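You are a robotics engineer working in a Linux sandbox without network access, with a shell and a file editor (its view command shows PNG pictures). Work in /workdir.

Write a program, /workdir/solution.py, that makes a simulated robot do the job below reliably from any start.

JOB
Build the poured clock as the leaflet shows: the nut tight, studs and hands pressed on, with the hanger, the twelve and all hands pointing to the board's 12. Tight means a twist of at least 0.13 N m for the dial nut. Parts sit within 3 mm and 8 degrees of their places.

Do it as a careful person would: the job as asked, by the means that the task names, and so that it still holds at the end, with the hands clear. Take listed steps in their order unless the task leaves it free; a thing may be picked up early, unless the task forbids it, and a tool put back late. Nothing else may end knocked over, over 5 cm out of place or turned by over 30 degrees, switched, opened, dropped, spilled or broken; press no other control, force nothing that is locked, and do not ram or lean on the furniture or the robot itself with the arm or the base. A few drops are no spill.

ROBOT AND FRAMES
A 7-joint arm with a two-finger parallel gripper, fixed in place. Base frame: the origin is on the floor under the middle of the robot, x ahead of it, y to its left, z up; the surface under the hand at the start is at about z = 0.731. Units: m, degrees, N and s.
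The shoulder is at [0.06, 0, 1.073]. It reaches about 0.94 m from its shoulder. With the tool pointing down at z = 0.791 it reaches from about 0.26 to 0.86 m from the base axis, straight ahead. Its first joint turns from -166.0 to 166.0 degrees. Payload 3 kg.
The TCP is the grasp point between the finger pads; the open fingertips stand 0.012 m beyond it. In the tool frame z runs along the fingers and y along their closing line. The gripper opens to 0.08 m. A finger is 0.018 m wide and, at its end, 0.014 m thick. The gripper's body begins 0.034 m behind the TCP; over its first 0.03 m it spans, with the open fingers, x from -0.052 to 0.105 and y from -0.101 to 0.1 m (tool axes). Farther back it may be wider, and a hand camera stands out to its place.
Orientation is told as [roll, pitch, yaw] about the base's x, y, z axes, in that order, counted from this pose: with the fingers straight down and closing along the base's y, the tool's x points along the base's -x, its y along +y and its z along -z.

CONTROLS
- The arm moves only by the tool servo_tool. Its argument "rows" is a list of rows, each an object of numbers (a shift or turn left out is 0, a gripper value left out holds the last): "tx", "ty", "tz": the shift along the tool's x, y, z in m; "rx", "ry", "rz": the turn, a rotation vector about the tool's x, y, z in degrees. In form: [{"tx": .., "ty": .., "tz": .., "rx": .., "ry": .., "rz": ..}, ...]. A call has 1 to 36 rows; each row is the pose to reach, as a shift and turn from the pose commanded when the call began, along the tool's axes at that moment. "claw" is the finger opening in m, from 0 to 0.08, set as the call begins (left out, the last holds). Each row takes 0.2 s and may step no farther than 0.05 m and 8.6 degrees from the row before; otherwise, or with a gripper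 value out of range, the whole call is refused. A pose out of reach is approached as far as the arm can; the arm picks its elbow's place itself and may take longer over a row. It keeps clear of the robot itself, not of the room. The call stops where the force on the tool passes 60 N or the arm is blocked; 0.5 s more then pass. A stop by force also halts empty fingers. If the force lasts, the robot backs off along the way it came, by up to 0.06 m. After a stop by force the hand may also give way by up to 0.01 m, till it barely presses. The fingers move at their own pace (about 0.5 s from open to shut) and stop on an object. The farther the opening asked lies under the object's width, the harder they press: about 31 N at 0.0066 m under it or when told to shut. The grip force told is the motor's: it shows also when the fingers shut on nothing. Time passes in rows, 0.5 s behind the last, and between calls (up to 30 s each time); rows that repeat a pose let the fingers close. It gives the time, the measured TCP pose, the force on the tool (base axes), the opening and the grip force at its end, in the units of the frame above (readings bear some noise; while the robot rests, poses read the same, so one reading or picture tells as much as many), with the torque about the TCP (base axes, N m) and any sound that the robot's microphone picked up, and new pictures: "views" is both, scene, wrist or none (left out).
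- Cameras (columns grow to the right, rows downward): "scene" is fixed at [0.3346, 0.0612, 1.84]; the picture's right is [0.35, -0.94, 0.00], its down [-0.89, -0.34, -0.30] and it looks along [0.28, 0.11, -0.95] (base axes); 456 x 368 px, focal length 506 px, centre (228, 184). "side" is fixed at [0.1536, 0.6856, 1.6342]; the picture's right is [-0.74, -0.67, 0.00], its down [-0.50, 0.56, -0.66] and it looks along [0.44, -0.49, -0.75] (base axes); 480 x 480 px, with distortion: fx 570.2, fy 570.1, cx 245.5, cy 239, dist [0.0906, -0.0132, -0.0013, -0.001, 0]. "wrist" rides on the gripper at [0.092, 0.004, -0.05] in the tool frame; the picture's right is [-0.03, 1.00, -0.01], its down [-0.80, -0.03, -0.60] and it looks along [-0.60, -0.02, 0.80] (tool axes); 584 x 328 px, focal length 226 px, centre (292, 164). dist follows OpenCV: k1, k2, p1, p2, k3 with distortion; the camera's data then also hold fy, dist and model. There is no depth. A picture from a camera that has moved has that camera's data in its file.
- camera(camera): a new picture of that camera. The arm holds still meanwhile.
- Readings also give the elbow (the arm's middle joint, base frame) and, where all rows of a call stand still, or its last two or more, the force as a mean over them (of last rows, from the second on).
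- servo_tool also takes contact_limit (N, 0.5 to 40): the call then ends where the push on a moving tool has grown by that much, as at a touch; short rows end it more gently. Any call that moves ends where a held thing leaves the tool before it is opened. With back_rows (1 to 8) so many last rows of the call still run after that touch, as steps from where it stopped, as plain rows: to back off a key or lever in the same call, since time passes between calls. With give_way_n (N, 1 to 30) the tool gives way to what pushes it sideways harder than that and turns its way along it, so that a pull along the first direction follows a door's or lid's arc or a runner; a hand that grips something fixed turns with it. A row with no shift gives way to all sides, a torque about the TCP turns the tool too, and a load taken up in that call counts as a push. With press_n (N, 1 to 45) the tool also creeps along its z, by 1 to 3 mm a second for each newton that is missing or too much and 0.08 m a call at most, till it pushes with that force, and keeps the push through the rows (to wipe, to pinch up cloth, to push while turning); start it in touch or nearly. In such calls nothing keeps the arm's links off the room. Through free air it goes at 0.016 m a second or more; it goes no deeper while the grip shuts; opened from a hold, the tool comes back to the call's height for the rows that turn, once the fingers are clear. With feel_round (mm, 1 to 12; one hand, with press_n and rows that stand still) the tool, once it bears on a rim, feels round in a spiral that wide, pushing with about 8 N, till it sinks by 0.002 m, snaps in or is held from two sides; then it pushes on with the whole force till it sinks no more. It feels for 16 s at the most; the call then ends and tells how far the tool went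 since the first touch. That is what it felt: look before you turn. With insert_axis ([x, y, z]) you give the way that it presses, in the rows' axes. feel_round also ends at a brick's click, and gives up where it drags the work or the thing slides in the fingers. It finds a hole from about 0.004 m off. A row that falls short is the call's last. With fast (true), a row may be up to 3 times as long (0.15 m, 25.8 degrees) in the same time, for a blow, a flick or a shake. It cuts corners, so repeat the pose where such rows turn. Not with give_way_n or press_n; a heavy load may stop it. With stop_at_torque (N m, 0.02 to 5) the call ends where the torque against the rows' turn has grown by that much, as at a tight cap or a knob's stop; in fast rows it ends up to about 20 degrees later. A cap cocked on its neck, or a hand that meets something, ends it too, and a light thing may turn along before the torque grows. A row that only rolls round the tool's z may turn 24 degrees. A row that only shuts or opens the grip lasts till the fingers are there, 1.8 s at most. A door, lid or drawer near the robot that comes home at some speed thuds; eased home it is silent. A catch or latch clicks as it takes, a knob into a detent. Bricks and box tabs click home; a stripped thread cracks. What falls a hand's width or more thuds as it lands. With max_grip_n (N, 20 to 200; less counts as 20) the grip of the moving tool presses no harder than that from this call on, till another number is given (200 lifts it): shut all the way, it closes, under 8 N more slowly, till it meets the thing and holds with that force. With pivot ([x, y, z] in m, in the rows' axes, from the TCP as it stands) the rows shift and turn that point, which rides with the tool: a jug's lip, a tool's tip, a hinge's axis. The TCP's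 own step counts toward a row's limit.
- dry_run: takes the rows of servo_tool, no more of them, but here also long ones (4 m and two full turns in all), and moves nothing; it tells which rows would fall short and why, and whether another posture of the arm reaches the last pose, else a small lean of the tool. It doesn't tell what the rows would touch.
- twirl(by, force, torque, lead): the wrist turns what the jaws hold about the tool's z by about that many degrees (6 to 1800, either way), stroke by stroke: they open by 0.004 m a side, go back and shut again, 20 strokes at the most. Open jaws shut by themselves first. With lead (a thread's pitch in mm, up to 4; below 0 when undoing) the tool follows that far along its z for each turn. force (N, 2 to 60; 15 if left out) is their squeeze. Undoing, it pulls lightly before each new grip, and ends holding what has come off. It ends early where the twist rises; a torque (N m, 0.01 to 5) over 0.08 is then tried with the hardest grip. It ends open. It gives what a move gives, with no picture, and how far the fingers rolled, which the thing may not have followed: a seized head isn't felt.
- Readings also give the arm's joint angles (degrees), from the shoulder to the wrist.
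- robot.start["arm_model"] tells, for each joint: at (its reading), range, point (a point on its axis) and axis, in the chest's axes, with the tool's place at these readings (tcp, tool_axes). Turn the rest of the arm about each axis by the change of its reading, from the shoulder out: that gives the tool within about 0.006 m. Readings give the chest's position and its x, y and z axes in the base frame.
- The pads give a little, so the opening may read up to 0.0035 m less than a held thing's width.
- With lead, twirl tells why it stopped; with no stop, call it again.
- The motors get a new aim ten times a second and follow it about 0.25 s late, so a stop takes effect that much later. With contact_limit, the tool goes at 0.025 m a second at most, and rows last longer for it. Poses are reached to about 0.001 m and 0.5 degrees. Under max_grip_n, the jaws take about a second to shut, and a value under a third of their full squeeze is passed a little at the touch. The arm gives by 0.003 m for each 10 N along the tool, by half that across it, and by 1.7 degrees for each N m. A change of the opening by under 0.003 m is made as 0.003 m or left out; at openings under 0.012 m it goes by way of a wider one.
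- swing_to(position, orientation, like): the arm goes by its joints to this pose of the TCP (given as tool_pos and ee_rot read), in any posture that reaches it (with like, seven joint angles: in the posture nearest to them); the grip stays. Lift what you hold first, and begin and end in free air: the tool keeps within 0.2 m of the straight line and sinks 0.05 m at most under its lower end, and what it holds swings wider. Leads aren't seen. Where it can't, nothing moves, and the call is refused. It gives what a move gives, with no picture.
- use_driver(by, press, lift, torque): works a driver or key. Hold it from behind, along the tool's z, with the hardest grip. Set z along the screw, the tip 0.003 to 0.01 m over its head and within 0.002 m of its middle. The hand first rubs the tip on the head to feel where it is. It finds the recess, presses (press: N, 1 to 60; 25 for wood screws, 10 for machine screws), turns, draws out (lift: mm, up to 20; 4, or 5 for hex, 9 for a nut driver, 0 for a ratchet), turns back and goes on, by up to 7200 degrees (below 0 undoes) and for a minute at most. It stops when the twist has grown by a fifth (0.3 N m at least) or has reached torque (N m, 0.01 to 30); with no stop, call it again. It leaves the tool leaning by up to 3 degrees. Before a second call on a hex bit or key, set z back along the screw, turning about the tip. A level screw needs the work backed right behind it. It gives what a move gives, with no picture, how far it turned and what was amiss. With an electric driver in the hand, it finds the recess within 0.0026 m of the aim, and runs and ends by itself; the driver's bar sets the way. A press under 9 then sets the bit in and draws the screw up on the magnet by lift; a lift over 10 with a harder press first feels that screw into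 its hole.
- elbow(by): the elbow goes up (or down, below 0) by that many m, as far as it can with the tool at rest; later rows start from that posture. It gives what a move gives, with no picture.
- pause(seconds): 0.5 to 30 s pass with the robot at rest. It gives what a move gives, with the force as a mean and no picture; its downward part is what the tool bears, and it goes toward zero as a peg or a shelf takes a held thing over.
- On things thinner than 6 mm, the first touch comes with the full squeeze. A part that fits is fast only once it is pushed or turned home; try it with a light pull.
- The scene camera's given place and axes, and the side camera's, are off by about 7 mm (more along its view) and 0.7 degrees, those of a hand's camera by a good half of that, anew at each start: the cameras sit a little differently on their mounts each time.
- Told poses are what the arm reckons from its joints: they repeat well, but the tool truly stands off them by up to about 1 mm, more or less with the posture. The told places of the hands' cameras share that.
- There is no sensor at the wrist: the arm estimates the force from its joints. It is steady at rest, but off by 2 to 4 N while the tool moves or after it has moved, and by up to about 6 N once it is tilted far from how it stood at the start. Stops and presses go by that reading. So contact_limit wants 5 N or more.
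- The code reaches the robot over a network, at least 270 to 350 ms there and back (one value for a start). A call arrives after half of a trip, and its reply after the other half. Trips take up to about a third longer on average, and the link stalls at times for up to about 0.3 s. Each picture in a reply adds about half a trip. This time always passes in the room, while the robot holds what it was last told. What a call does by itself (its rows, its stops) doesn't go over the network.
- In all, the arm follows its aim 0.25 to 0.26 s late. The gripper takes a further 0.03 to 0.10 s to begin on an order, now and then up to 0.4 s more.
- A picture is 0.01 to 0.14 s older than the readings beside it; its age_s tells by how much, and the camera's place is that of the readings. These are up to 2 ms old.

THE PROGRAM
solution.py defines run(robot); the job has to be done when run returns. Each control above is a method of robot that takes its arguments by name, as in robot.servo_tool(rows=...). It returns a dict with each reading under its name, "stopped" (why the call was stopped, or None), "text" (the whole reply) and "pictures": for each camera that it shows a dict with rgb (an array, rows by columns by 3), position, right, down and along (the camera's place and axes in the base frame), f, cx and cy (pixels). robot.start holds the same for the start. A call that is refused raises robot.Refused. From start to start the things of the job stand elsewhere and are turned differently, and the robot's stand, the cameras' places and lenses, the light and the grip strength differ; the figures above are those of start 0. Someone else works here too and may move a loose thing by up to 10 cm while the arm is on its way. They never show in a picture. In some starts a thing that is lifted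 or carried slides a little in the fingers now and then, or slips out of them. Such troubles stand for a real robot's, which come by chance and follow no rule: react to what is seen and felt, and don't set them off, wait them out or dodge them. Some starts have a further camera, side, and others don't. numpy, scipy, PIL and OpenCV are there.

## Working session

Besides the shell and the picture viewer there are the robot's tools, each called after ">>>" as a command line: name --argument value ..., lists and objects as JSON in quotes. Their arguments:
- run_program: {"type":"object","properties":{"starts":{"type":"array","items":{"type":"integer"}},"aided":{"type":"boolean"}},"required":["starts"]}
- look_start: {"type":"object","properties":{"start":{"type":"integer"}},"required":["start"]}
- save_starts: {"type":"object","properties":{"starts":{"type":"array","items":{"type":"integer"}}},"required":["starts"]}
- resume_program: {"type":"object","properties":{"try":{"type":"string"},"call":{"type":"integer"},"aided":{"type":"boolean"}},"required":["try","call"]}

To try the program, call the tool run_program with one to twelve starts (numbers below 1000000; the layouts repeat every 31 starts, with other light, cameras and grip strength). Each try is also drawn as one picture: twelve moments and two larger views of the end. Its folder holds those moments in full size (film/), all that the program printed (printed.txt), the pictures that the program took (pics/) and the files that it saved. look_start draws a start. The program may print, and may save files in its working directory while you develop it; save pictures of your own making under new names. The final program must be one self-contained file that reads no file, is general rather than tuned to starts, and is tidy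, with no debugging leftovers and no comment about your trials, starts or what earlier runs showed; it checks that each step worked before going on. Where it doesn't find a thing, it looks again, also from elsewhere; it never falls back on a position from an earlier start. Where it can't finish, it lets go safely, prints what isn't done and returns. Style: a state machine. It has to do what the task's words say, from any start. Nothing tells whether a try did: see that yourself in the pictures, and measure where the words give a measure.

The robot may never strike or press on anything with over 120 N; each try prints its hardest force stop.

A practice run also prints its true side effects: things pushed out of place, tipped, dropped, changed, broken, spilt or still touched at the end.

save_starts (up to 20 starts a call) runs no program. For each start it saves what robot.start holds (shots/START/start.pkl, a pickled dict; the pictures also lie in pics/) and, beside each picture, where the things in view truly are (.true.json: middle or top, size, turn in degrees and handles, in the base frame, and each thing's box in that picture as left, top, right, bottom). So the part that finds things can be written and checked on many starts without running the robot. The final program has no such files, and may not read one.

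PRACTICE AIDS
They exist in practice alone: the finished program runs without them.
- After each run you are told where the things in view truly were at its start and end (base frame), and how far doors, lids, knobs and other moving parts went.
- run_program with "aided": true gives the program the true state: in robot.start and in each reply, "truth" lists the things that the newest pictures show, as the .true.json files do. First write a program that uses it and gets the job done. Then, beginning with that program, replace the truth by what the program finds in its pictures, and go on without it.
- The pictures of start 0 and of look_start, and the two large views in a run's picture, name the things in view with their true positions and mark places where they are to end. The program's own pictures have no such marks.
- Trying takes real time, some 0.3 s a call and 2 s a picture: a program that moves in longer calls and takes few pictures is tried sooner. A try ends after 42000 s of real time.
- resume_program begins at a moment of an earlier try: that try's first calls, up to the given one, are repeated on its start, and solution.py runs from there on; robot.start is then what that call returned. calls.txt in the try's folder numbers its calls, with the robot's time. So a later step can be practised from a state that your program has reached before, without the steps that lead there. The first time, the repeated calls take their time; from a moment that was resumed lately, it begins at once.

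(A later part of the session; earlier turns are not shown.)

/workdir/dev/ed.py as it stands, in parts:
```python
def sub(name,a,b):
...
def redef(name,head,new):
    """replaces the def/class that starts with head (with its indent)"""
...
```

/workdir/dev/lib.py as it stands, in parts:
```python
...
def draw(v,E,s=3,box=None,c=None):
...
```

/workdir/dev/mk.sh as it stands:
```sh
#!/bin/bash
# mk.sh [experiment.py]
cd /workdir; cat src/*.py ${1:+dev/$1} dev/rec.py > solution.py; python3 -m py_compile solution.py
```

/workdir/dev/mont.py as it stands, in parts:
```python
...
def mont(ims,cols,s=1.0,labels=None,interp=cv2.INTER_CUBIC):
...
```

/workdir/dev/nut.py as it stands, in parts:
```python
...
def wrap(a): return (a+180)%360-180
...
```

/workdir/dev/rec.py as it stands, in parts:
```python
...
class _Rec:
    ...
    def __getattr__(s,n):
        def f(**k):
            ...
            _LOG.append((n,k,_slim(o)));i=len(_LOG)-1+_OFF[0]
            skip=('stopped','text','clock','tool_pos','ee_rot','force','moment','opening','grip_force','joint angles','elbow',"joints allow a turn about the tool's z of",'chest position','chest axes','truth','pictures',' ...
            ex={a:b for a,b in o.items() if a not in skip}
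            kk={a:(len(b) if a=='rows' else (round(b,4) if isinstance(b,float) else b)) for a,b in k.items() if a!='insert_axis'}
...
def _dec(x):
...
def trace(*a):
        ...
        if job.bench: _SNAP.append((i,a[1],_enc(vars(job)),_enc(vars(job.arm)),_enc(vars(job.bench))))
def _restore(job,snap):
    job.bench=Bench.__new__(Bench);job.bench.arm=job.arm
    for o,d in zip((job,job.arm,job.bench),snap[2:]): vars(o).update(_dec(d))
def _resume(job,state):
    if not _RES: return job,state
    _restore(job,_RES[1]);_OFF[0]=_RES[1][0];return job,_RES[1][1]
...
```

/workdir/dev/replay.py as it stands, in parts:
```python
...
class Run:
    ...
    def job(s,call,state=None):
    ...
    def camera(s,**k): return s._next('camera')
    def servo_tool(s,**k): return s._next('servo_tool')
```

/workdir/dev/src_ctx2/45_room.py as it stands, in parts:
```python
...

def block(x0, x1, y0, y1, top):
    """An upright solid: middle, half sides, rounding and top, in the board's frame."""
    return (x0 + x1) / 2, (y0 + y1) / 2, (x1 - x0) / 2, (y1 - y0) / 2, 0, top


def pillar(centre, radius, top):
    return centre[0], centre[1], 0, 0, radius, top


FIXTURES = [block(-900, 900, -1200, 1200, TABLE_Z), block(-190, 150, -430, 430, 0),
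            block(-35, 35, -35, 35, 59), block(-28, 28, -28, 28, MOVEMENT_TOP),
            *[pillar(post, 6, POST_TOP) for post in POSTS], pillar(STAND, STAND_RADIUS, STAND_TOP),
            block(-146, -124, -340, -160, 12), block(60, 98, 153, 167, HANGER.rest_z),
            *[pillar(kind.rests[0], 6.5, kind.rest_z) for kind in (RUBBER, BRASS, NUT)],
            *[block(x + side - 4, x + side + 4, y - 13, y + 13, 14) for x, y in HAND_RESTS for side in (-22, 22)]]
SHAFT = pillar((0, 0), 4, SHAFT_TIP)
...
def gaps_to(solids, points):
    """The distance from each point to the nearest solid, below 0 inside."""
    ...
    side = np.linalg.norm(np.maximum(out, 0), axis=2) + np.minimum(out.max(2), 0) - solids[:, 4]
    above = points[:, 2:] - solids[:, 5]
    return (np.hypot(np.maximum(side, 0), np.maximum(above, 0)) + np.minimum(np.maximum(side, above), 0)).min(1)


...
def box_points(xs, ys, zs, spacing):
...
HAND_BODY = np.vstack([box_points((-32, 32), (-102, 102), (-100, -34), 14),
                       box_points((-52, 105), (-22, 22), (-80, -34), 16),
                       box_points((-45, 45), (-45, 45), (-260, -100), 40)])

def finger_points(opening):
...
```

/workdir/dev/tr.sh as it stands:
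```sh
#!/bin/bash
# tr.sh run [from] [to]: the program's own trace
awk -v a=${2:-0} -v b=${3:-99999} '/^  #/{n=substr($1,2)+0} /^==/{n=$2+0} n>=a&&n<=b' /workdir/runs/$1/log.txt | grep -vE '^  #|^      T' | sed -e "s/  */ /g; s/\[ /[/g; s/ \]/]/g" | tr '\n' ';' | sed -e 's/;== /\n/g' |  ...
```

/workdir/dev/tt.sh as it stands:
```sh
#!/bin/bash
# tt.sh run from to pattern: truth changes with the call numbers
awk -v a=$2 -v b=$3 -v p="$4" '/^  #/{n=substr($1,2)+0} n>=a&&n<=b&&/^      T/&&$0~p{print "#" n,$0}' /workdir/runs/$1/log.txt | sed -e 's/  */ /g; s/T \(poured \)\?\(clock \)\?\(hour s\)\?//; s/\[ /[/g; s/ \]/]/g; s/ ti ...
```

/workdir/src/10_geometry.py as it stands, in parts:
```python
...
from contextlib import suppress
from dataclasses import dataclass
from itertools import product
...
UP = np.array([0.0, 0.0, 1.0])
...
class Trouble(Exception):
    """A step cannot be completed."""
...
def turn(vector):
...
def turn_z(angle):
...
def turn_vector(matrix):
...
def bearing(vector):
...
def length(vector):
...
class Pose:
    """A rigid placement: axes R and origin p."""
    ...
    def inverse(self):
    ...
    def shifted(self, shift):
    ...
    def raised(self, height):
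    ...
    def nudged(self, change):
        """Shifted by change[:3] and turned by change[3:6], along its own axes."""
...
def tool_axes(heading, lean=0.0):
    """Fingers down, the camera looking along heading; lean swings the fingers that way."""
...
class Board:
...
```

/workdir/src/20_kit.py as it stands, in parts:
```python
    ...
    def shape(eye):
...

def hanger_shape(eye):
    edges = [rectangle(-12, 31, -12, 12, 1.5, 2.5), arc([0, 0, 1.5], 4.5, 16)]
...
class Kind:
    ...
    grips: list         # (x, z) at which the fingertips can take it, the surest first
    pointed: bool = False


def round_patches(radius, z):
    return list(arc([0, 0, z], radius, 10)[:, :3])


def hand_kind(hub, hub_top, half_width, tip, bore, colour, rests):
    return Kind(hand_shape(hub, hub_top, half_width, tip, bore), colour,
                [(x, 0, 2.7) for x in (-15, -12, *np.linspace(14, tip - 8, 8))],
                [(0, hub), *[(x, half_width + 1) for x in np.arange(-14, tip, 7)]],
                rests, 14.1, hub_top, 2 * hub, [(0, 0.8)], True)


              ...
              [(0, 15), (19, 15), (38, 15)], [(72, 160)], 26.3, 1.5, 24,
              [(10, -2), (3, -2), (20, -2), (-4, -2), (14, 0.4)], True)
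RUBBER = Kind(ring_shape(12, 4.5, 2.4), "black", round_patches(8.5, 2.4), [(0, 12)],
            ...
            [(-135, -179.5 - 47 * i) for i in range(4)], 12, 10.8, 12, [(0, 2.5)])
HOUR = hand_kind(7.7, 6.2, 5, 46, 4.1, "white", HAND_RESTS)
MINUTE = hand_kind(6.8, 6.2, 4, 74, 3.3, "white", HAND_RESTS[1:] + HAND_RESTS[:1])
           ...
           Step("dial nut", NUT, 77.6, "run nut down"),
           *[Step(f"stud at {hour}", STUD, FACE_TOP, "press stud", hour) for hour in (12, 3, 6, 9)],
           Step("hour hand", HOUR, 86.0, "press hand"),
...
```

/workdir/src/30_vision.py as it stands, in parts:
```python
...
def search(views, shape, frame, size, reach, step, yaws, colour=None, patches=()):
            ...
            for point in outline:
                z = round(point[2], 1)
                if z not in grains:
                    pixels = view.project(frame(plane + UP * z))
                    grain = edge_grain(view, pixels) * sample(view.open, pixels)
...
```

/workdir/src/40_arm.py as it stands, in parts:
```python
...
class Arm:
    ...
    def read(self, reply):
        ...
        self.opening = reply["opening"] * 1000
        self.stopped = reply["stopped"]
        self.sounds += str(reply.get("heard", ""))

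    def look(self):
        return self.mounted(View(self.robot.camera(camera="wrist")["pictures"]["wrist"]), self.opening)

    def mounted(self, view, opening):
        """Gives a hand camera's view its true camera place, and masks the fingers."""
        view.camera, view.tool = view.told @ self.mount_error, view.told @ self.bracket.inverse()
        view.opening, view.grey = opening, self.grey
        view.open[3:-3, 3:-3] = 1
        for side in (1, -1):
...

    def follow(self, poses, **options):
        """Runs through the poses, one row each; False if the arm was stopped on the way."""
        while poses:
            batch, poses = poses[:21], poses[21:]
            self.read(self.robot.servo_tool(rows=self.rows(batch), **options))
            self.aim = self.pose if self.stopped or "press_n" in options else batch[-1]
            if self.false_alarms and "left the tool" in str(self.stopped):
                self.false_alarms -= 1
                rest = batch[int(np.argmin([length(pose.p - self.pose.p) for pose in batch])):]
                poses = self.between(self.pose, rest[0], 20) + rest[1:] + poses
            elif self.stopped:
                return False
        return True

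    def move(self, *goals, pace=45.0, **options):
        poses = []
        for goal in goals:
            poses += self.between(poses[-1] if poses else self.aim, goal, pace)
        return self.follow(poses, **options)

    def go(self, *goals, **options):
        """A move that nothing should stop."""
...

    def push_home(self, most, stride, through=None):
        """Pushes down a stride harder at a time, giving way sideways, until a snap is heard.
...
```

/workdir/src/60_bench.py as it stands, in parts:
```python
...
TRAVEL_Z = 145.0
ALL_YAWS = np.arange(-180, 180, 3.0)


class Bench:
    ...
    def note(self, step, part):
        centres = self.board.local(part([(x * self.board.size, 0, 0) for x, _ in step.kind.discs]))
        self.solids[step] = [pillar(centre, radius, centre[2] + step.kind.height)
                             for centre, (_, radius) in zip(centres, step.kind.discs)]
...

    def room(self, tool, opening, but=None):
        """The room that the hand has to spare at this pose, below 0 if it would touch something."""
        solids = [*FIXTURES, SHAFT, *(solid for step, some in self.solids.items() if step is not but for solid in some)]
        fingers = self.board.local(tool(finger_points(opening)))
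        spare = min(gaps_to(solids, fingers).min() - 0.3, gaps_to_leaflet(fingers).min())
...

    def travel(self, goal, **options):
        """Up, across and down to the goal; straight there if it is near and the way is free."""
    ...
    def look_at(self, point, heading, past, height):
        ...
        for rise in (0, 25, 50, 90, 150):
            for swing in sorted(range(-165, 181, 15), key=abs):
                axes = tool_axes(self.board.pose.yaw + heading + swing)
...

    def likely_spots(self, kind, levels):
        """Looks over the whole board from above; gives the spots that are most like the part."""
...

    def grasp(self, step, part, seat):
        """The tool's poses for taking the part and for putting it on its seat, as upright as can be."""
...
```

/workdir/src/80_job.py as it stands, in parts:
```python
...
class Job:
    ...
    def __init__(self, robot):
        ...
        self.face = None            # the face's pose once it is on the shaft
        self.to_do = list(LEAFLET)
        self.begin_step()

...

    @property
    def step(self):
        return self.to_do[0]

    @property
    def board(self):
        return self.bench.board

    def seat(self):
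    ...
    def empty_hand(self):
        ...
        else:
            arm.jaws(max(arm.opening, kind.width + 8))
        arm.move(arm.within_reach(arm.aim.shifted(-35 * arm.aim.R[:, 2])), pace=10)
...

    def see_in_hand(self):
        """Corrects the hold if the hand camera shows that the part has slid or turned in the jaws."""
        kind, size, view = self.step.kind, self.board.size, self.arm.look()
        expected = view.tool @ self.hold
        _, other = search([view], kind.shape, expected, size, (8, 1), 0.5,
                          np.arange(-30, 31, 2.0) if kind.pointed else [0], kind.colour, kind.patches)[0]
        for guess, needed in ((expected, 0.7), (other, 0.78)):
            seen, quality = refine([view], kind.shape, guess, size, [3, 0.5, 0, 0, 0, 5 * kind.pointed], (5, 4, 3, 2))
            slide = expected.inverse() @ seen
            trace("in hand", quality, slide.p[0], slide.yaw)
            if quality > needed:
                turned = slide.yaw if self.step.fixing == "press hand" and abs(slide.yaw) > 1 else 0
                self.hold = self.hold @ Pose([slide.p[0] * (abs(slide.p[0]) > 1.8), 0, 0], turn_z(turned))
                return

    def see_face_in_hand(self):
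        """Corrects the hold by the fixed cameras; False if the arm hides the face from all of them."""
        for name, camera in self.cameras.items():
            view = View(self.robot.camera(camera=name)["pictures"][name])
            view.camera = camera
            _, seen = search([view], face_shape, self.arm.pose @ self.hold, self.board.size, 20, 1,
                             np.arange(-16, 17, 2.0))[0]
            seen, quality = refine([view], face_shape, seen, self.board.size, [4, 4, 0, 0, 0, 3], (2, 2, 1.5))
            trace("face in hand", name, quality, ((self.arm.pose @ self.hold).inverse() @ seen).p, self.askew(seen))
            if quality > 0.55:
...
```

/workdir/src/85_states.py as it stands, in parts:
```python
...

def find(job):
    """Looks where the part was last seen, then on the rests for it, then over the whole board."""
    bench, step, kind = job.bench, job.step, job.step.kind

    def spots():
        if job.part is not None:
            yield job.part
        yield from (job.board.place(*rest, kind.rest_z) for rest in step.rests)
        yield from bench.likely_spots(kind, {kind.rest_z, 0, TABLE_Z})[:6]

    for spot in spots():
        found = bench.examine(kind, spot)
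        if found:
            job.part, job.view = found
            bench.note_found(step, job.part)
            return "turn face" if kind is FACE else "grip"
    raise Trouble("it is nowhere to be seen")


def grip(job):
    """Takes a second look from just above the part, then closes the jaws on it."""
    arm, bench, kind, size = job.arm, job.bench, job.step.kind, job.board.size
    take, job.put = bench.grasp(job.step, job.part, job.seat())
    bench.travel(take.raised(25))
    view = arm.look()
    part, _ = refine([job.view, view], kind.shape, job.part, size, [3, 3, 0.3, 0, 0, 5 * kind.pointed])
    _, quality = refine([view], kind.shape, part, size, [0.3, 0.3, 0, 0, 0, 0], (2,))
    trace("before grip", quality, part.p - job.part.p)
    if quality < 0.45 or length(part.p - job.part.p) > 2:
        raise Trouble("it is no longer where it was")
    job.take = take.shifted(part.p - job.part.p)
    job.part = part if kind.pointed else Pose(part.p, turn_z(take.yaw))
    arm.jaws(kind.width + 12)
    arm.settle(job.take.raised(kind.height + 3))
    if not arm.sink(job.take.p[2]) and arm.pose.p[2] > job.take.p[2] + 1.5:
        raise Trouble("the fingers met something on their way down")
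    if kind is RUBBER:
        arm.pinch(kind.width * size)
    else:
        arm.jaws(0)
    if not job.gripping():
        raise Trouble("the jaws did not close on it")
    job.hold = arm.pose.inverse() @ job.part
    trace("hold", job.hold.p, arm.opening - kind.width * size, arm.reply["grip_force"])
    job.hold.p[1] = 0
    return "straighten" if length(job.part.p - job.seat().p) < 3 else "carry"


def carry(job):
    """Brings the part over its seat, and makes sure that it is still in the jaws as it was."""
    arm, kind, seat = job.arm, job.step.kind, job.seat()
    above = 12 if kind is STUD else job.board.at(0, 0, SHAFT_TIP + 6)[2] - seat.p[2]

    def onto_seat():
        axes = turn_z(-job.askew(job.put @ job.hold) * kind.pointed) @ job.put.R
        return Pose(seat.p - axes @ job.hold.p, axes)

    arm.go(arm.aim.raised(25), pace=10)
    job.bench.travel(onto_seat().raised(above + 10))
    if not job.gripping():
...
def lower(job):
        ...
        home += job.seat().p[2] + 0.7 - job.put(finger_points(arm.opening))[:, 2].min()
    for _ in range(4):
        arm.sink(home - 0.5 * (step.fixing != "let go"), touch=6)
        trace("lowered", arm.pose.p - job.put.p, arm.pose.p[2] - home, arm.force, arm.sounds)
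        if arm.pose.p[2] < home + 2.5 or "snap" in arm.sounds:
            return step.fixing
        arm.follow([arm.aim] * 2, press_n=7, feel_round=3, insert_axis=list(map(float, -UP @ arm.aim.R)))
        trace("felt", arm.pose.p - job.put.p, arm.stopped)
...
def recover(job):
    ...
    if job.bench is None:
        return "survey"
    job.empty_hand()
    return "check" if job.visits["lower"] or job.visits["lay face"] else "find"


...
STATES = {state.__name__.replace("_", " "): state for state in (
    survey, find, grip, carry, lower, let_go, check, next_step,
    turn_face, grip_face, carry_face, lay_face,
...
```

View /workdir/v/a.png

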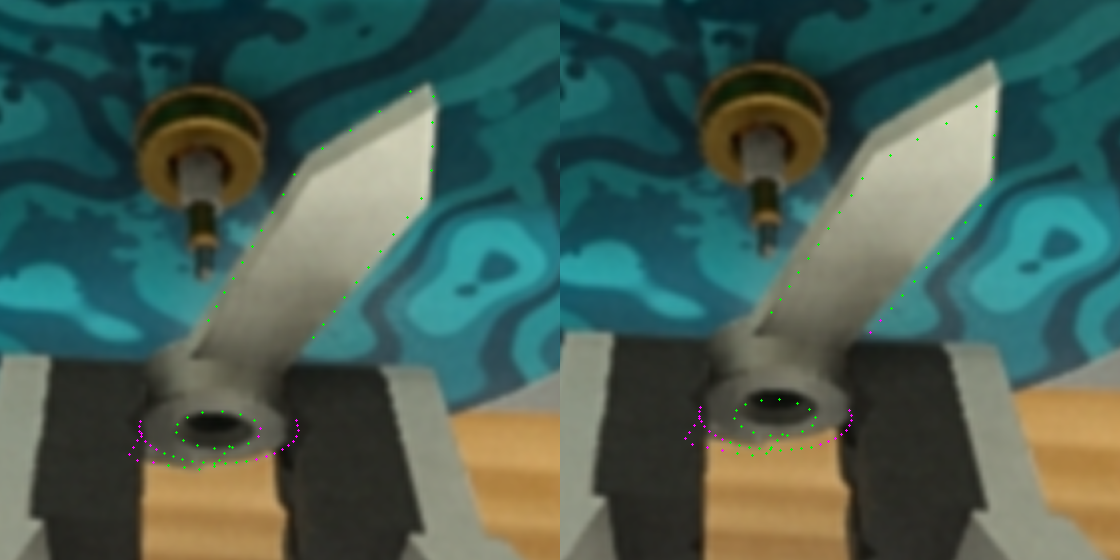

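```bash
cd /workdir && cp -r src dev/src_ctx5a && cd dev && cat > /tmp/e.py <<'E'
from ed import *
# ---- arm
sub('40','''        self.stopped = reply["stopped"]
''','''        short = [f"out of reach in {value}" for key, value in reply.items() if key.startswith("out of reach")]
        self.stopped = reply["stopped"] or "".join(short)
''')
redef('40','    def look(','''
    def look(self):
        """A view of the hand camera. At rest in free air, it also shows whether aim has drifted."""
        view = self.mounted(View(self.robot.camera(camera="wrist")["pictures"]["wrist"]), self.opening)
        if length(view.tool.p - self.aim.p) > 2:
            self.aim = self.aim.shifted(0.8 * (view.tool.p - self.aim.p))
        return view
''')
redef('40','    def follow(','''
    def follow(self, poses, **options):
        """Runs through the poses, one row each; False if the arm was stopped on the way."""
        lifts = 3
        while poses:
            batch, poses = poses[:21], poses[21:]
            self.read(self.robot.servo_tool(rows=self.rows(batch), **options))
            self.aim = self.pose if self.stopped or "press_n" in options else batch[-1]
            if not self.stopped:
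                continue
            if self.false_alarms and "left the tool" in self.stopped:
                self.false_alarms -= 1
            elif lifts and "robot's body" in self.stopped:
                lifts -= 1
                self.robot.elbow(by=0.06)
            else:
                return False
            rest = batch[int(np.argmin([length(pose.p - self.pose.p) for pose in batch])):]
            poses = self.between(self.pose, rest[0], 20) + rest[1:] + poses
        return True
''')
sub('40','''    def push_home(''','''    def trim(self, z):
        """Takes out what the arm has missed the height z by."""
        for _ in range(2):
            if abs(z - self.pose.p[2]) > 0.7:
                self.follow([self.aim.raised(0.7 * (z - self.pose.p[2]))])

    def push_home(''')
# ---- room
redef('45','def block(','''
def block(x0, x1, y0, y1, top):
    """An upright solid: middle, half sides, rounding, top and bottom, in the board's frame."""
    return (x0 + x1) / 2, (y0 + y1) / 2, (x1 - x0) / 2, (y1 - y0) / 2, 0, top, -np.inf
''')
redef('45','def pillar(','''
def pillar(centre, radius, top, bottom=-np.inf):
    return centre[0], centre[1], 0, 0, radius, top, bottom
''')
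sub('45','above = points[:, 2:] - solids[:, 5]','above = np.maximum(points[:, 2:] - solids[:, 5], solids[:, 6] - points[:, 2:])')
sub('45','''                       box_points((-52, 105), (-22, 22), (-80, -34), 16),
                       box_points((-45, 45), (-45, 45), (-260, -100), 40)])''','''                       box_points((44, 105), (-22, 22), (-80, -34), 15),
                       box_points((-52, -42), (-22, 22), (-80, -42), 15),
                       box_points((-45, 45), (-45, 45), (-260, -100), 30)])''')
# ---- vision
sub('30','''                z = round(point[2], 1)
                if z not in grains:
                    pixels = view.project(frame(plane + UP * z))''','''                z = round(point[2] / step)
                if z not in grains:
                    pixels = view.project(frame(plane + UP * point[2]))''')
# ---- kit
sub('10','from dataclasses import dataclass','from dataclasses import dataclass, replace')
sub('20','''def hanger_shape(''','''def bare_stud_shape(eye):
    """A stud with its pin, from any side."""
    near = bearing(eye)
    return np.vstack([arc([0, 0, 10.5], 5.3, 10, near + 180 * (eye[2] > 10), 150),
                      arc([0, 0, 0], 6, 10, near + 180 * (eye[2] < 0), 170),
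                      arc([0, 0, -5], 1.7, 3, near + 180 * (eye[2] < -5), 150),
                      flanks(np.zeros(2), 6, 0, 9.6, eye, 5), flanks(np.zeros(2), 1.7, -5, -1, eye, 3)])


def hanger_shape(''')
sub('20','''    pointed: bool = False

''','''    pointed: bool = False
    attitudes: tuple = (Pose(),)  # the ways in which it may come to lie when it is dropped

    def tipped(self, attitude):
        """How it looks when it lies in the attitude."""
        return replace(self, shape=lambda eye: placed(self.shape(attitude.inverse()(eye)), attitude),
                       patches=attitude(self.patches))


def pitched(angle, x=0.0, z=0.0):
    return Pose([x, 0, z], turn([0, angle, 0]))

''')
sub('20','[(0, 0.8)], True)','[(0, 1.5)], True, tuple(map(pitched, (0, 8, -8, 16, -16))))')
sub('20','(14, 0.4)], True)','(14, 0.4)], True, (pitched(-20, z=4), pitched(0)))')
sub('20','''HOUR = hand''','''BARE_STUD = replace(STUD, shape=bare_stud_shape, pointed=True, attitudes=(pitched(-90, 5, 6), pitched(180, z=10.8)),
                    patches=[(0, 0, 5), (0, 3, 2), (0, -3, 2), (0, 3, 8), (0, -3, 8), (0, 0, -2.5), (0, 0, -4)])
HOUR = hand''')
sub('20','(12, 3, 6, 9)]','(12, 6, 3, 9)]')
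# ---- bench
sub('60','pillar(centre, radius, centre[2] + step.kind.height)','pillar(centre, radius, centre[2] + step.kind.height, centre[2] - 3)')
sub('60','''    def room(self, tool, opening, but=None):
        """The room that the hand has to spare at this pose, below 0 if it would touch something."""
        solids = [*FIXTURES, SHAFT, *(solid for step, some in self.solids.items() if step is not but for solid in some)]
''','''    def obstacles(self, but):
        return [*FIXTURES, SHAFT, *(solid for step, some in self.solids.items() if step is not but for solid in some)]

    def room(self, tool, opening, but=None):
        """The room that the hand has to spare at this pose, below 0 if it would touch something."""
        solids = self.obstacles(but)
''')
redef('60','    def travel(','''
    def clear_way(self, poses):
        return all(self.room(pose, self.arm.opening) > 3 for pose in poses)

    def in_the_open(self, tool):
        """The pose, drawn out from under the face if it cannot be lifted from where it is."""
        outward = turn_z(bearing(tool.p - self.board.pose.p))[:, 0]
        for pose in (tool.shifted(outward * distance) for distance in range(0, 100, 10)):
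            if self.clear_way(pose.raised(height) for height in range(20, 100, 10)):
                return pose
        return tool

    def travel(self, goal, **options):
        """Up, across and down to the goal; straight there if it is near and the way is free."""
        arm = self.arm
        direct = arm.between(arm.aim, goal, 12)
        if len(direct) < 10 and self.clear_way(direct):
            return arm.go(goal, **options)
        start, end = self.in_the_open(arm.aim), self.in_the_open(goal)
        for rise in (0, 30, 60):
            level = self.board.at(0, 0, TRAVEL_Z + rise)[2]
            tops = [arm.within_reach(pose.raised(max(level - pose.p[2], 0))) for pose in (start, end)]
            if self.clear_way(arm.between(*tops, 25)):
                break
        return arm.go(start, *tops, end, goal, **options)
''')
redef('60','    def likely_spots(','''
    def likely_spots(self, step, kind, near):
        """Looks over the board, onto the clock and under it, from near outwards; yields what is like the part."""
        board, tipped = self.board, kind.tipped(kind.attitudes[0])
        looks = [((x, y, 0), 0, 10, 230 if kind is FACE else 150) for x in (-170, 30) for y in range(-450, 451, 180)]
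        looks += [(turn_z(heading) @ [-70, 0, 0], heading, -85, 50) for heading in (90, 0, -90)]
        looks += [((0, 0, min(step.seat_z, FACE_TOP)), 0, 15, 110)]
        for point, *where in sorted(looks, key=lambda look: length((board.at(*look[0]) - near)[:2])):
            matches = search([self.look_at(board.at(*point), *where)], tipped.shape, board.place(*point), board.size,
                             (130, 110), 1.5, ALL_YAWS if kind.pointed else [0], kind.colour, tipped.patches)
            trace("likely", np.round(point), [(round(s, 2), *board.local(spot.p)[:2].round()) for s, spot in matches])
            yield from (spot for score, spot in matches if score > 0.5 and self.vacant(spot.p, step))

    def vacant(self, point, step):
        """Whether the step's part could lie there: nothing else is known to."""
        return gaps_to(self.obstacles(step), self.board.local([point + UP * 3]))[0] > 0

    def examine_stray(self, step, kind, spot):
        """Looks at the spot from two sides; gives the pose of a part that lies there anyhow, or None."""
        size, (x, y, z) = self.board.size, self.board.local(spot.p)
        past = min(20, 0.8 * np.hypot(x, y) - 148) if z < MOVEMENT_TOP - 10 else 20
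        views = [self.look_at(spot.p, bearing([-x, -y]) + swing, past, 55) for swing in (35, -35)]
        yaws = np.arange(0, 360, 15) if kind is BARE_STUD else np.r_[-12:13:3, 168:193:3] if kind.pointed else [0]
        matches = []
        for attitude, rise in product(kind.attitudes, range(-20, 21, 2)):
            tipped, level = kind.tipped(attitude), Pose(spot.p + UP * rise, turn_z(spot.yaw))
            matches.append((*search(views, tipped.shape, level, size, 30, 1.2, yaws, kind.colour, tipped.patches)[0],
                            attitude))
        score, ground, attitude = best_match(matches)
        sway = 0 if kind is BARE_STUD else 4 * kind.pointed
        ground, quality = refine(views, kind.tipped(attitude).shape, ground, size, [3, 3, 2, sway, sway, 8 * kind.pointed])
        trace("stray", score, quality, self.board.local(ground.p), wrap(ground.yaw - self.board.pose.yaw), (ground @ attitude).tilt)
        return (ground @ attitude, views[0]) if min(score, quality) > 0.6 and self.vacant(ground.p, step) else None
''')
redef('60','    def grasp(','''
    def can_close(self, tool, step, opening):
        return self.allows(tool, opening, step) and self.allows(tool, step.kind.width * self.board.size - 2, step)

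    def grasp(self, step, part, seat):
        """The tool's poses for taking the part and for putting it on its seat, as upright as can be, or None.
        A stud that lies on its side is taken from above, and so put in from the left or right."""
        kind, size, ahead = step.kind, self.board.size, self.board.pose.yaw
        if part.tilt < 45:
            ways = [(*spot, lean, roll) for spot in kind.grips for lean in range(-32, 33, 4) for roll in range(-6, 7, 3)]
            ways.sort(key=lambda way: np.abs(np.subtract(way, (*kind.grips[0], 0, 0))) @ [0.7, 15, 1, 3])
            takes = [0, 180] if kind.pointed else ALL_HEADINGS + ahead - part.yaw
            takes, puts = sorted(takes, key=lambda heading: abs(wrap(part.yaw + heading - ahead))), ALL_HEADINGS
        else:
            ways, takes, puts = [(-2, 1.5, -70, 0), (-3.5, 1.5, -80, 0)], [0], [90, -90, 105, -105, 75, -75]
        for (x, z, lean, roll), heading in product(ways, takes):
            axes = tool_axes(heading, lean) @ turn([roll, 0, 0])
            tip = np.array([x, 0, z]) * size + UP * 7 * abs(np.sin(np.radians(lean)))
            on_part = Pose(tip - axes[:, 2] * FINGERTIP, axes)
            take = part @ on_part
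            if self.can_close(take, step, kind.width + 12) and self.allows(take.raised(25), 60, step):
                for goal in [seat] if kind.pointed else [Pose(seat.p, turn_z(ahead + put - heading)) for put in puts]:
                    if self.allows((goal @ on_part).raised(7), kind.width + 8, step):
                        trace("grasp", x, z, lean, roll, round(wrap(part.yaw + heading - ahead)), round(wrap(goal.yaw + heading - ahead)))
                        return take, goal @ on_part
        return None

    def clearing_move(self, step, part):
        """The tool's poses for taking the part any which way and for putting it down on the clear spot.
        A stud that stands on its head is tipped over between the two."""
        kind, board, on_head = step.kind, self.board, part.tilt > 135
        middle = part(np.array([kind.grips[0][0], 0, kind.height / 2]) * board.size)
        foot = middle - UP * (kind.width if 45 < part.tilt < 135 else kind.height) / 2 * board.size

        def tool(ground, heading, lean):
            axes = tool_axes(heading, lean)
            pose = Pose(ground - axes @ [5 * np.sign(lean), 0, FINGERTIP], axes)
            return pose.raised(ground[2] + 1 - pose(finger_points(0))[:, 2].min())

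        leans = [(-48, 20), (20, -48)] if on_head else [(lean, lean) for lean in (0, -16, -32, -40, -48)]
        headings = part.yaw + np.array([0, 180, 15, -15, 165, 195]) if kind.pointed else board.pose.yaw + ALL_HEADINGS
        for (lean, last_lean), heading in product(leans, headings):
            take = tool(foot, heading, lean)
            if self.can_close(take, step, kind.width + 18) and self.allows(take.raised(3), kind.width + 18, step):
                for swing in ALL_HEADINGS + 60:
                    put = tool(board.at(*CLEAR_SPOT, 0), heading + swing, last_lean)
                    if self.allows(put.raised(1), kind.width + 18, step):
                        trace("clearing", lean, round(wrap(heading - board.pose.yaw)), swing)
                        return take, put
        raise Trouble("it cannot be gripped where it lies")
''')
sub('60','''ALL_YAWS = np.arange(-180, 180, 3.0)
''','''CLEAR_SPOT = (-160.0, -115.0)  # the hand has room there at any heading
ALL_YAWS = np.arange(-180, 180, 3.0)
ALL_HEADINGS = np.array(sorted(range(-165, 181, 15), key=abs))
''')
sub('60','for swing in sorted(range(-165, 181, 15), key=abs):','for swing in ALL_HEADINGS:')
E
PYTHONPATH=. python3 /tmp/e.py
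```

```text
(no output)
```

```bash
cd /workdir/dev && cat > /tmp/e.py <<'E'
from ed import *
sub('60','''        outward = turn_z(bearing(tool.p - self.board.pose.p))[:, 0]
        for pose in (tool.shifted(outward * distance) for distance in range(0, 100, 10)):
            if self.clear_way(pose.raised(height) for height in range(20, 100, 10)):
''','''        outward = turn_z(bearing(tool.p - self.board.pose.p))[:, 0]
        above = self.board.local(tool.p)[2] > MOVEMENT_TOP
        for pose in (tool.shifted(outward * distance) for distance in range(0, 100, 10)):
            if above or self.clear_way(pose.raised(height) for height in range(20, 100, 10)):
''')
sub('60','''    def likely_spots(self, step, kind, near):''','''    def likely_spots(self, step, near):''')
sub('60','''        board, tipped = self.board, kind.tipped(kind.attitudes[0])
''','''        board, kind = self.board, step.loose_kind
        tipped = kind.tipped(kind.attitudes[0])
''')
sub('60','''    def examine_stray(self, step, kind, spot):
        """Looks at the spot from two sides; gives the pose of a part that lies there anyhow, or None."""
        size, (x, y, z) = self.board.size, self.board.local(spot.p)
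''','''    def examine_stray(self, step, spot):
        """Like examine, but from two sides, for a part that may lie at any height and in any attitude."""
        kind, size, (x, y, z) = step.loose_kind, self.board.size, self.board.local(spot.p)
        if kind is FACE:
            return self.examine(kind, spot)
''')
sub('20','''    @property
    def rests(self):
        first = self.hour // 3 % 4
''','''    @property
    def loose_kind(self):
        return BARE_STUD if self.kind is STUD else self.kind

    @property
    def rests(self):
        first = self.hour // 3 % 4
''')
sub('80','''        self.to_do = list(LEAFLET)
''','''        self.mishap = self.arm.pose.p  # where a part was last lost from the jaws
        self.to_do = list(LEAFLET)
''')
sub('80','arm.jaws(max(arm.opening, kind.width + 8))','arm.jaws(max(arm.opening, kind.width) + 8)')
redef('80','    def see_in_hand(','''
    def see_in_hand(self):
        """Corrects the hold if the hand camera shows that the part has slid, tipped or turned in the jaws."""
        kind, size, view = self.step.kind, self.board.size, self.arm.look()
        expected = view.tool @ self.hold

        def fitted(guess, sway):
            return refine([view], kind.shape, guess, size, [3, 0.5, sway / 6, 0, sway, 5 * kind.pointed], (5, 4, 3, 2))

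        seen, quality = fitted(expected, 0)
        trace("in hand", quality, (expected.inverse() @ seen).p[0], (expected.inverse() @ seen).yaw)
        if quality < 0.7:
            tips, yaws = (range(-16, 17, 8), np.arange(-24, 25, 2)) if kind.pointed else ([0], [0])
            guesses = [search([view], kind.shape, expected @ pitched(tip), size, (reach, 0), 0.5, yaws,
                              kind.colour, kind.patches)[0][1] for tip in tips for reach in (0, 8)]
            seen, quality = max((fitted(guess, 6 * kind.pointed) for guess in guesses), key=lambda match: match[1])
            trace("in hand again", quality, (expected.inverse() @ seen).p, turn_vector((expected.inverse() @ seen).R))
            if quality < 0.78:
                return
        slide = expected.inverse() @ seen
        change = np.r_[slide.p, turn_vector(slide.R)]
        noise = [1.8, np.inf, np.inf, np.inf, 3, np.inf if kind is HANGER else 1]
        self.hold = self.hold.nudged(change * (np.abs(change) > noise))
''')
redef('85','def find(','''
def find(job):
    """Looks where the part was last seen, then on the rests for it, then everywhere else."""
    bench, step, kind = job.bench, job.step, job.step.kind

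    def sightings():
        if job.part is not None:
            in_hole = kind is STUD and job.part.tilt < 45
            yield bench.examine(kind, job.part) if in_hole else bench.examine_stray(step, job.part)
        for rest in step.rests:
            yield bench.examine(kind, job.board.place(*rest, kind.rest_z))
        for spot in bench.likely_spots(step, job.mishap):
            yield bench.examine_stray(step, spot)

    for job.part, job.view in filter(None, sightings()):
        bench.note_found(step, job.part)
        return "turn face" if kind is FACE else "grip"
    raise Trouble("it is nowhere to be seen")
''')
redef('85','def grip(','''
def grip(job):
    """Takes a second look from just above the part, then closes the jaws on it."""
    arm, bench, step, kind, size = job.arm, job.bench, job.step, job.step.kind, job.board.size
    poses = bench.grasp(step, job.part, job.seat())
    if poses is None:
        return "lay out"
    take, job.put = poses
    bench.travel(take.raised(25))
    shift = job.second_look()
    job.take, job.part = take.shifted(shift), job.part.shifted(shift)
    arm.jaws(kind.width + 12)
    arm.settle(job.take.raised(kind.height + 3))
    lies_flat = kind.height < 3 and bench.room(take.raised(-1), kind.width, step) < 0
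    if arm.sink(job.take.p[2] - 4 * lies_flat, touch=6):
        arm.trim(job.take.p[2])
    elif arm.pose.p[2] < job.take.p[2] + 2:
        arm.go(arm.aim.raised(0.6))
    else:
        raise Trouble("the fingers met something on their way down")
    if kind is RUBBER:
        arm.pinch(kind.width * size)
    else:
        arm.jaws(0)
    if not job.gripping():
        raise Trouble("the jaws did not close on it")
    if not kind.pointed and job.part.tilt < 45:
        job.part = Pose(job.part.p, turn_z(take.yaw))
    job.hold = arm.pose.inverse() @ job.part
    trace("hold", job.hold.p, arm.opening - kind.width * size, arm.reply["grip_force"])
    job.hold.p[1] = 0
    return "straighten" if length(job.part.p - job.seat().p) < 3 else "carry"


def lay_out(job):
    """Brings a part that cannot be gripped for fitting, as it lies, to where it can."""
    arm, bench, kind = job.arm, job.bench, job.step.kind
    take, put = bench.clearing_move(job.step, job.part)
    before = take.shifted(-20 * take.R[:, 2])
    arm.jaws(kind.width + 18)
    bench.travel(before.raised(3), pace=25)
    arm.move(take.raised(-2 * (kind.height < 3)), pace=3, contact_limit=6)
    if kind is RUBBER:
        arm.pinch(kind.width * job.board.size)
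    else:
        arm.jaws(0)
    arm.go(take.raised(3), before.raised(3), pace=5)
    if arm.opening < 3:
        raise Trouble("the jaws did not close on it")
    bench.travel(put.raised(20), pace=30)
    arm.sink(put.p[2], touch=6)
    job.part, job.mishap = put @ take.inverse() @ job.part, put.p
    arm.jaws(kind.width + 18)
    arm.go(put.raised(45), pace=15)
    return "find"
''')
sub('80','''    def see_in_hand(self):''','''    def second_look(self):
        """Makes sure that the part still lies where it was seen; gives the small correction to its place."""
        kind = self.step.kind if self.part.tilt < 45 else self.step.loose_kind
        shape, size, view = kind.tipped(Pose(R=self.part.R)).shape, self.board.size, self.arm.look()
        seen, _ = refine([self.view, view], shape, Pose(self.part.p), size, [3, 3, 0.3, 0, 0, 5 * self.step.kind.pointed])
        _, quality = refine([view], shape, seen, size, [0.3, 0.3, 0, 0, 0, 0], (2,))
        trace("before grip", quality, seen.p - self.part.p)
        if quality < 0.45 or length(seen.p - self.part.p) > 2:
            raise Trouble("it is no longer where it was")
        return seen.p - self.part.p

    def see_in_hand(self):''')
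sub('85','''        axes = turn_z(-job.askew(job.put @ job.hold) * kind.pointed) @ job.put.R
''','''        axes = seat.R @ job.hold.R.T if kind.pointed else job.put.R
''')
sub('85','''        if arm.pose.p[2] < home + 2.5 or "snap" in arm.sounds:
            return step.fixing
        arm.follow([arm.aim] * 2, press_n=7, feel_round=3, insert_axis''','''        if arm.pose.p[2] < home + (3.5 if attempt else 2.5) or "snap" in arm.sounds:
            return step.fixing
        arm.follow([arm.aim] * 2, press_n=7, feel_round=play, insert_axis''')
sub('85','''    for _ in range(4):
        arm.sink(home''','''    play = 1.5 if step.kind in (HOUR, MINUTE) else 3
    for attempt in range(4):
        arm.sink(home''')
E
PYTHONPATH=. python3 /tmp/e.py && python3 res.py 029_start17 330 find; sed -i 's/^def _restore(job,snap):/def _restore(job,snap):\n    pass/' /dev/null
```

```text
resume [330, 'find']sed: couldn't edit /dev/null: not a regular file
```

```bash
cd /workdir/dev && cat > /tmp/e.py <<'E'
from ed import *
sub('85','''        return "survey"
    job.empty_hand()''','''        return "survey"
    if job.hold is not None:
        job.mishap = job.arm.pose.p
    job.empty_hand()''')
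t=open('rec.py').read()
t=t.replace("vars(o).update(_dec(d))\n","vars(o).update(_dec(d))\n    job.bench.solids={k:[list(s)+[s[5]-k.kind.height-3]*(len(s)==6) for s in v] for k,v in job.bench.solids.items()}\n")
t=t.replace("'taken','mean force')","'taken','mean force','stops so far')").replace("if a not in skip}","if a not in skip and not a.startswith('stopped')}")
open('rec.py','w').write(t)
E
PYTHONPATH=. python3 /tmp/e.py && python3 res.py 029_start17 327
```

```text
resume [327, 'recover']
```

>>> resume_program --try "029_start17" --call 327 --aided true

```text
start 17: the program ran to its end; ended at 1087 s after 216 calls; force stops 1, the hardest at 60 N; side effects: none; picture: runs/032_start17/film.png
truly, at the start (base frame, m): clock hanger middle [0.759, 0.332, 0.762], turned -54.0 degrees; rubber washer middle [0.673, 0.27, 0.76], turned -54.0 degrees; poured clock face middle [0.961, -0.037, 0.8], turned -57.0 degrees; brass washer middle [0.639, 0.317, 0.76], turned 132.0 degrees; dial nut middle [0.615, 0.226, 0.758], turned -64.0 degrees; hour stud middle [0.776, -0.063, 0.758], turned -67.0 degrees; hour stud middle [0.802, -0.1, 0.758], turned -50.0 degrees; hour stud middle [0.829, -0.137, 0.758], turned -180.0 degrees; hour stud middle [0.856, -0.174, 0.758], turned -155.0 degrees; hour hand middle [0.536, 0.318, 0.76], turned 106.0 degrees; minute hand middle [0.651, 0.397, 0.76], turned -54.0 degrees; second hand middle [0.557, 0.414, 0.761], turned -54.0 degrees
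truly, at the end (base frame, m): clock hanger middle [0.796, 0.165, 0.801], turned -57.0 degrees; rubber washer middle [0.78, 0.154, 0.81], turned -72.0 degrees; poured clock face middle [0.78, 0.155, 0.814], turned -54.0 degrees; brass washer middle [0.779, 0.154, 0.818], turned 124.0 degrees; dial nut middle [0.78, 0.154, 0.822], turned 88.0 degrees; hour stud middle [0.836, 0.195, 0.82], turned 8.0 degrees; hour stud middle [0.821, 0.099, 0.82], turned -50.0 degrees; hour stud middle [0.724, 0.114, 0.82], turned -180.0 degrees; hour stud middle [0.786, 0.038, 0.749], turned 169.0 degrees; hour hand middle [0.535, 0.317, 0.76], turned 106.0 degrees; minute hand middle [0.651, 0.397, 0.76], turned -54.0 degrees; second hand middle [0.557, 0.414, 0.761], turned -54.0 degrees; clock work board middle [0.764, 0.143, 0.77], turned -54.0 degrees; clock movement middle [0.78, 0.154, 0.818], turned -54.0 degrees; clock leaflet middle [0.976, 0.297, 0.861], turned -54.0 degrees
stud at 9, find: it is nowhere to be seen
stud at 9, find: it is nowhere to be seen
stud at 9, find: it is nowhere to be seen
Traceback (most recent call last):
  File "solution.py", line 1741, in run
    try: _run(r)
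         ~~~~^^^
  File "solution.py", line 1663, in run
    state = STATES[state](job)
            ~~~~~~^^^^^^^
KeyError: 'lay out'
```

```bash
cd /workdir/dev && bash tr.sh 032_start17 0 440 700; bash tt.sh 032_start17 330 440 stud
```

```text
== 327 stud at 9 : recover
330 stud at 9 : find; examine 0.26 0.35 [-138.4 -328.7 12.3] -75.0; examine 0.26 0.35 [-138.4 -329. 12.] 0.0; examine 0.39 0.24 [-141.5 -178.9 12.] 0.0; examine 0.38 0.21 [-141.6 -226. 12.] 0.0; examine 0.23 0.29 [-143.3 -271.6 12.] 0.0; likely [-0. -70. 0.] [(0.48, np.float64(-65.0), np.float64(-104.0)), (0.41, np.float64(-51.0), np.float64(-53.0)), (0.36, np.float64(-133.0), np.float64(-164.0)), (0.36, np.float64(-123.0), np.float64(-169.0))]; likely [-70. 0. 0.] [(0.69, np.float64(47.0), np.float64(-51.0)), (0.5, np.float64(36.0), np.float64(-51.0)), (0.44, np.float64(56.0), np.float64(-52.0)), (0.39, np.float64(49.0), np.float64(51.0))]; likely [0. 0. 76.] [(0.79, np.float64(66.0), np.fl
394 stud at 9 : recover
397 stud at 9 : find; examine 0.27 0.35 [-138.5 -328.8 12.3] -75.0; examine 0.27 0.35 [-138.1 -329. 12.] 0.0; examine 0.37 0.18 [-141.4 -180.7 12.] 0.0; examine 0.35 0.24 [-141.5 -227.4 12.] 0.0; examine 0.23 0.29 [-143. -271.6 12.] 0.0; likely [-0. -70. 0.] [(0.52, np.float64(-65.0), np.float64(-107.0)), (0.45, np.float64(-52.0), np.float64(-53.0)), (0.37, np.float64(-133.0), np.float64(-164.0)), (0.35, np.float64(-123.0), np.float64(-169.0))]; stray 0.96 0.54 [-65.4 -102.5 -0.2] 72.0 180.0; likely [-70. 0. 0.] [(0.65, np.float64(47.0), np.float64(-51.0)), (0.57, np.float64(56.0), np.float64(-52.0)), (0.44, np.float64(47.0), np.float64(51.0)), (0.42, np.float64(38.0), np.float64(-51.0))]; l
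```

```bash
cd /workdir/dev && cat > /tmp/e.py <<'E'
from ed import *
sub('85','survey, find, grip, carry,','survey, find, grip, lay_out, carry,')
sub('60','[(round(s, 2), *board.local(spot.p)[:2].round()) for s, spot in matches])','*["%.2f@%d,%d" % (s, *board.local(spot.p)[:2]) for s, spot in matches if s > .3 and self.vacant(spot.p, step)])')
E
PYTHONPATH=. python3 /tmp/e.py; grep -E "^  (likely|stray)|camera" ../runs/032_start17/log.txt | sed -e 's/np.float64//g; s/[(), ]\+/ /g; s/\.0 / /g; s/ camera.*//' | tr '\n' ' ' | sed -e 's/ #\([0-9]*\) *\(likely\|stray\)/\n\1 \2/g' | cut -c1-100 | awk '$1<395||/stray/'
```

```text
 #332  #334  #336  #338  #340 
342 likely [ -0. -70. 0.] [ 0.48 -65 -104 0.41 -51 -53 0.36 -133 -164 0.36 -123 -169 ] 
344 likely [-70. 0. 0.] [ 0.69 47 -51 0.5 36 -51 0.44 56 -52 0.39 49 51 ] 
346 likely [ 0. 0. 76.] [ 0.79 66 0 0.69 -3 -69 0.63 2 0 0.53 -2 9 ]  #348 
350 stray 0.72 0.56 [-1.3 5.1 79.6] -69 180.0 
352 likely [ 30 -90 0] [ 0.74 -67 -102 0.64 49 -62 0.53 39 -64 0.32 44 -73 ]  #354 
356 stray 0.96 0.58 [ -64.9 -102.9 -0.5] 42 180.0  #358 
360 stray 0.42 0.43 [ 52. -46.6 -4. ] -150 180.0  #362 
364 stray 0.44 0.58 [ 52.2 -48.7 1.4] -99.11 90.0 
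366 likely [-170 -90 0] [ 0.58 -68 -104 0.43 -53 -51 0.36 -135 -179 0.28 -42 -50 ]  #368 
370 stray 0.95 0.51 [ -65.8 -102.5 0.5] 27 180.0 
373 likely [-0. 70. 0.] [ 0.5 -29 31 0.46 51 -44 0.43 69 142 0.42 -96 166 ] 
375 likely [30 90 0] [ 0.39 79 167 0.36 101 169 0.31 32 -4 0.31 65 -21 ] 
377 likely [-170 90 0] [ 0.49 -99 159 0.38 -53 51 0.22 -42 50 0.2 -36 2 ] 
379 likely [ 30 -270 0] [ 0.26 33 -295 0.25 155 -222 0.24 160 -156 0.22 32 -304 ] 
381 likely [-170 -270 0] [ 0.39 -199 -281 0.39 -199 -312 0.39 -199 -299 0.38 -199 -290 ] 
383 likely [ 30 270 0] [ 0.37 -41 346 0.37 39 272 0.33 153 228 0.32 -5 272 ] 
385 likely [-170 270 0] [ 0.55 -98 160 0.42 -37 358 0.35 -133 273 0.31 -133 284 ] 
387 likely [ 30 -450 0] [ 0.27 -24 -431 0.22 33 -435 0.21 -72 -431 0.18 -103 -435 ] 
389 likely [-170 -450 0] [ 0.27 -204 -418 0.26 -202 -362 0.25 -202 -353 0.24 -147 -336 ] 
392 likely [ 30 450 0] [ 0.29 65 442 0.29 -39 351 0.27 -30 357 0.27 121 436 ] 
394 likely [-170 450 0] [ 0.45 -39 340 0.34 -48 436 0.34 -184 435 0.31 -73 357 ]  #399  #401  #403  
413 stray 0.96 0.54 [ -65.4 -102.5 -0.2] 72 180.0 
423 stray 0.95 0.58 [ -65.5 -103.1 0.4] 42 180.0  #425 
427 stray 0.35 0.3 [ 56.1 -27.6 -18.3] -165 180.0  #429 
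431 stray 0.47 0.3 [ 28.4 -35.1 3.7] -98.64 90.0 
437 stray 0.99 0.56 [ -64.1 -102.5 -0.9] 30 180.0 
486 stray 0.95 0.47 [ -65.7 -102.9 0.6] 42 180.0  #488 
490 stray 0.39 0.47 [ 53.7 -38.4 -10.3] -165 180.0  #492 
494 stray 0.48 0.29 [ 28.1 -38.4 5.6] 80.69 90.0 
500 stray 0.98 0.58 [ -63.7 -101.9 -1.3] 27 180.0 
543 stray 0.96 0.64 [ -65. -101.9 -0.7] 81 180.0 
```

```bash
cd /workdir/dev && cat > t14.py <<'E'
from replay import *
r=Run('032_start17');j=r.job(330,'find');b=j.board;size=b.size;kind=BARE_STUD
vs=[r.view(354),r.view(356)];ims=[]
for att in kind.attitudes:
    t=kind.tipped(att)
    s,g=best_match(search(vs,t.shape,b.place(-67,-102,z),size,10,1.2,np.arange(0,360,15),'brass',t.patches)[0] for z in(-4,-2,0,2,4))
    g2,q=refine(vs,t.shape,g,size,[3,3,2,0,0,8])
    print(s,q,b.local(g2.p),j.askew(g),j.askew(g2))
    ims+=[draw(v,seen_from(v,t.shape,g2,size),6,50) for v in vs]
cv2.imwrite('/workdir/v/a.png',mont(ims,4,1,['']*4))
E
OMP_NUM_THREADS=1 python3 t14.py
```

```text
0.7230305671691895 0.9358974358974359 [ -66.72 -102.6     0.32] 45.0 43.2947500943792
0.9508605003356934 0.5769230769230769 [ -64.82 -102.92   -0.47] 0.0 3.2656544135534205e-11
```

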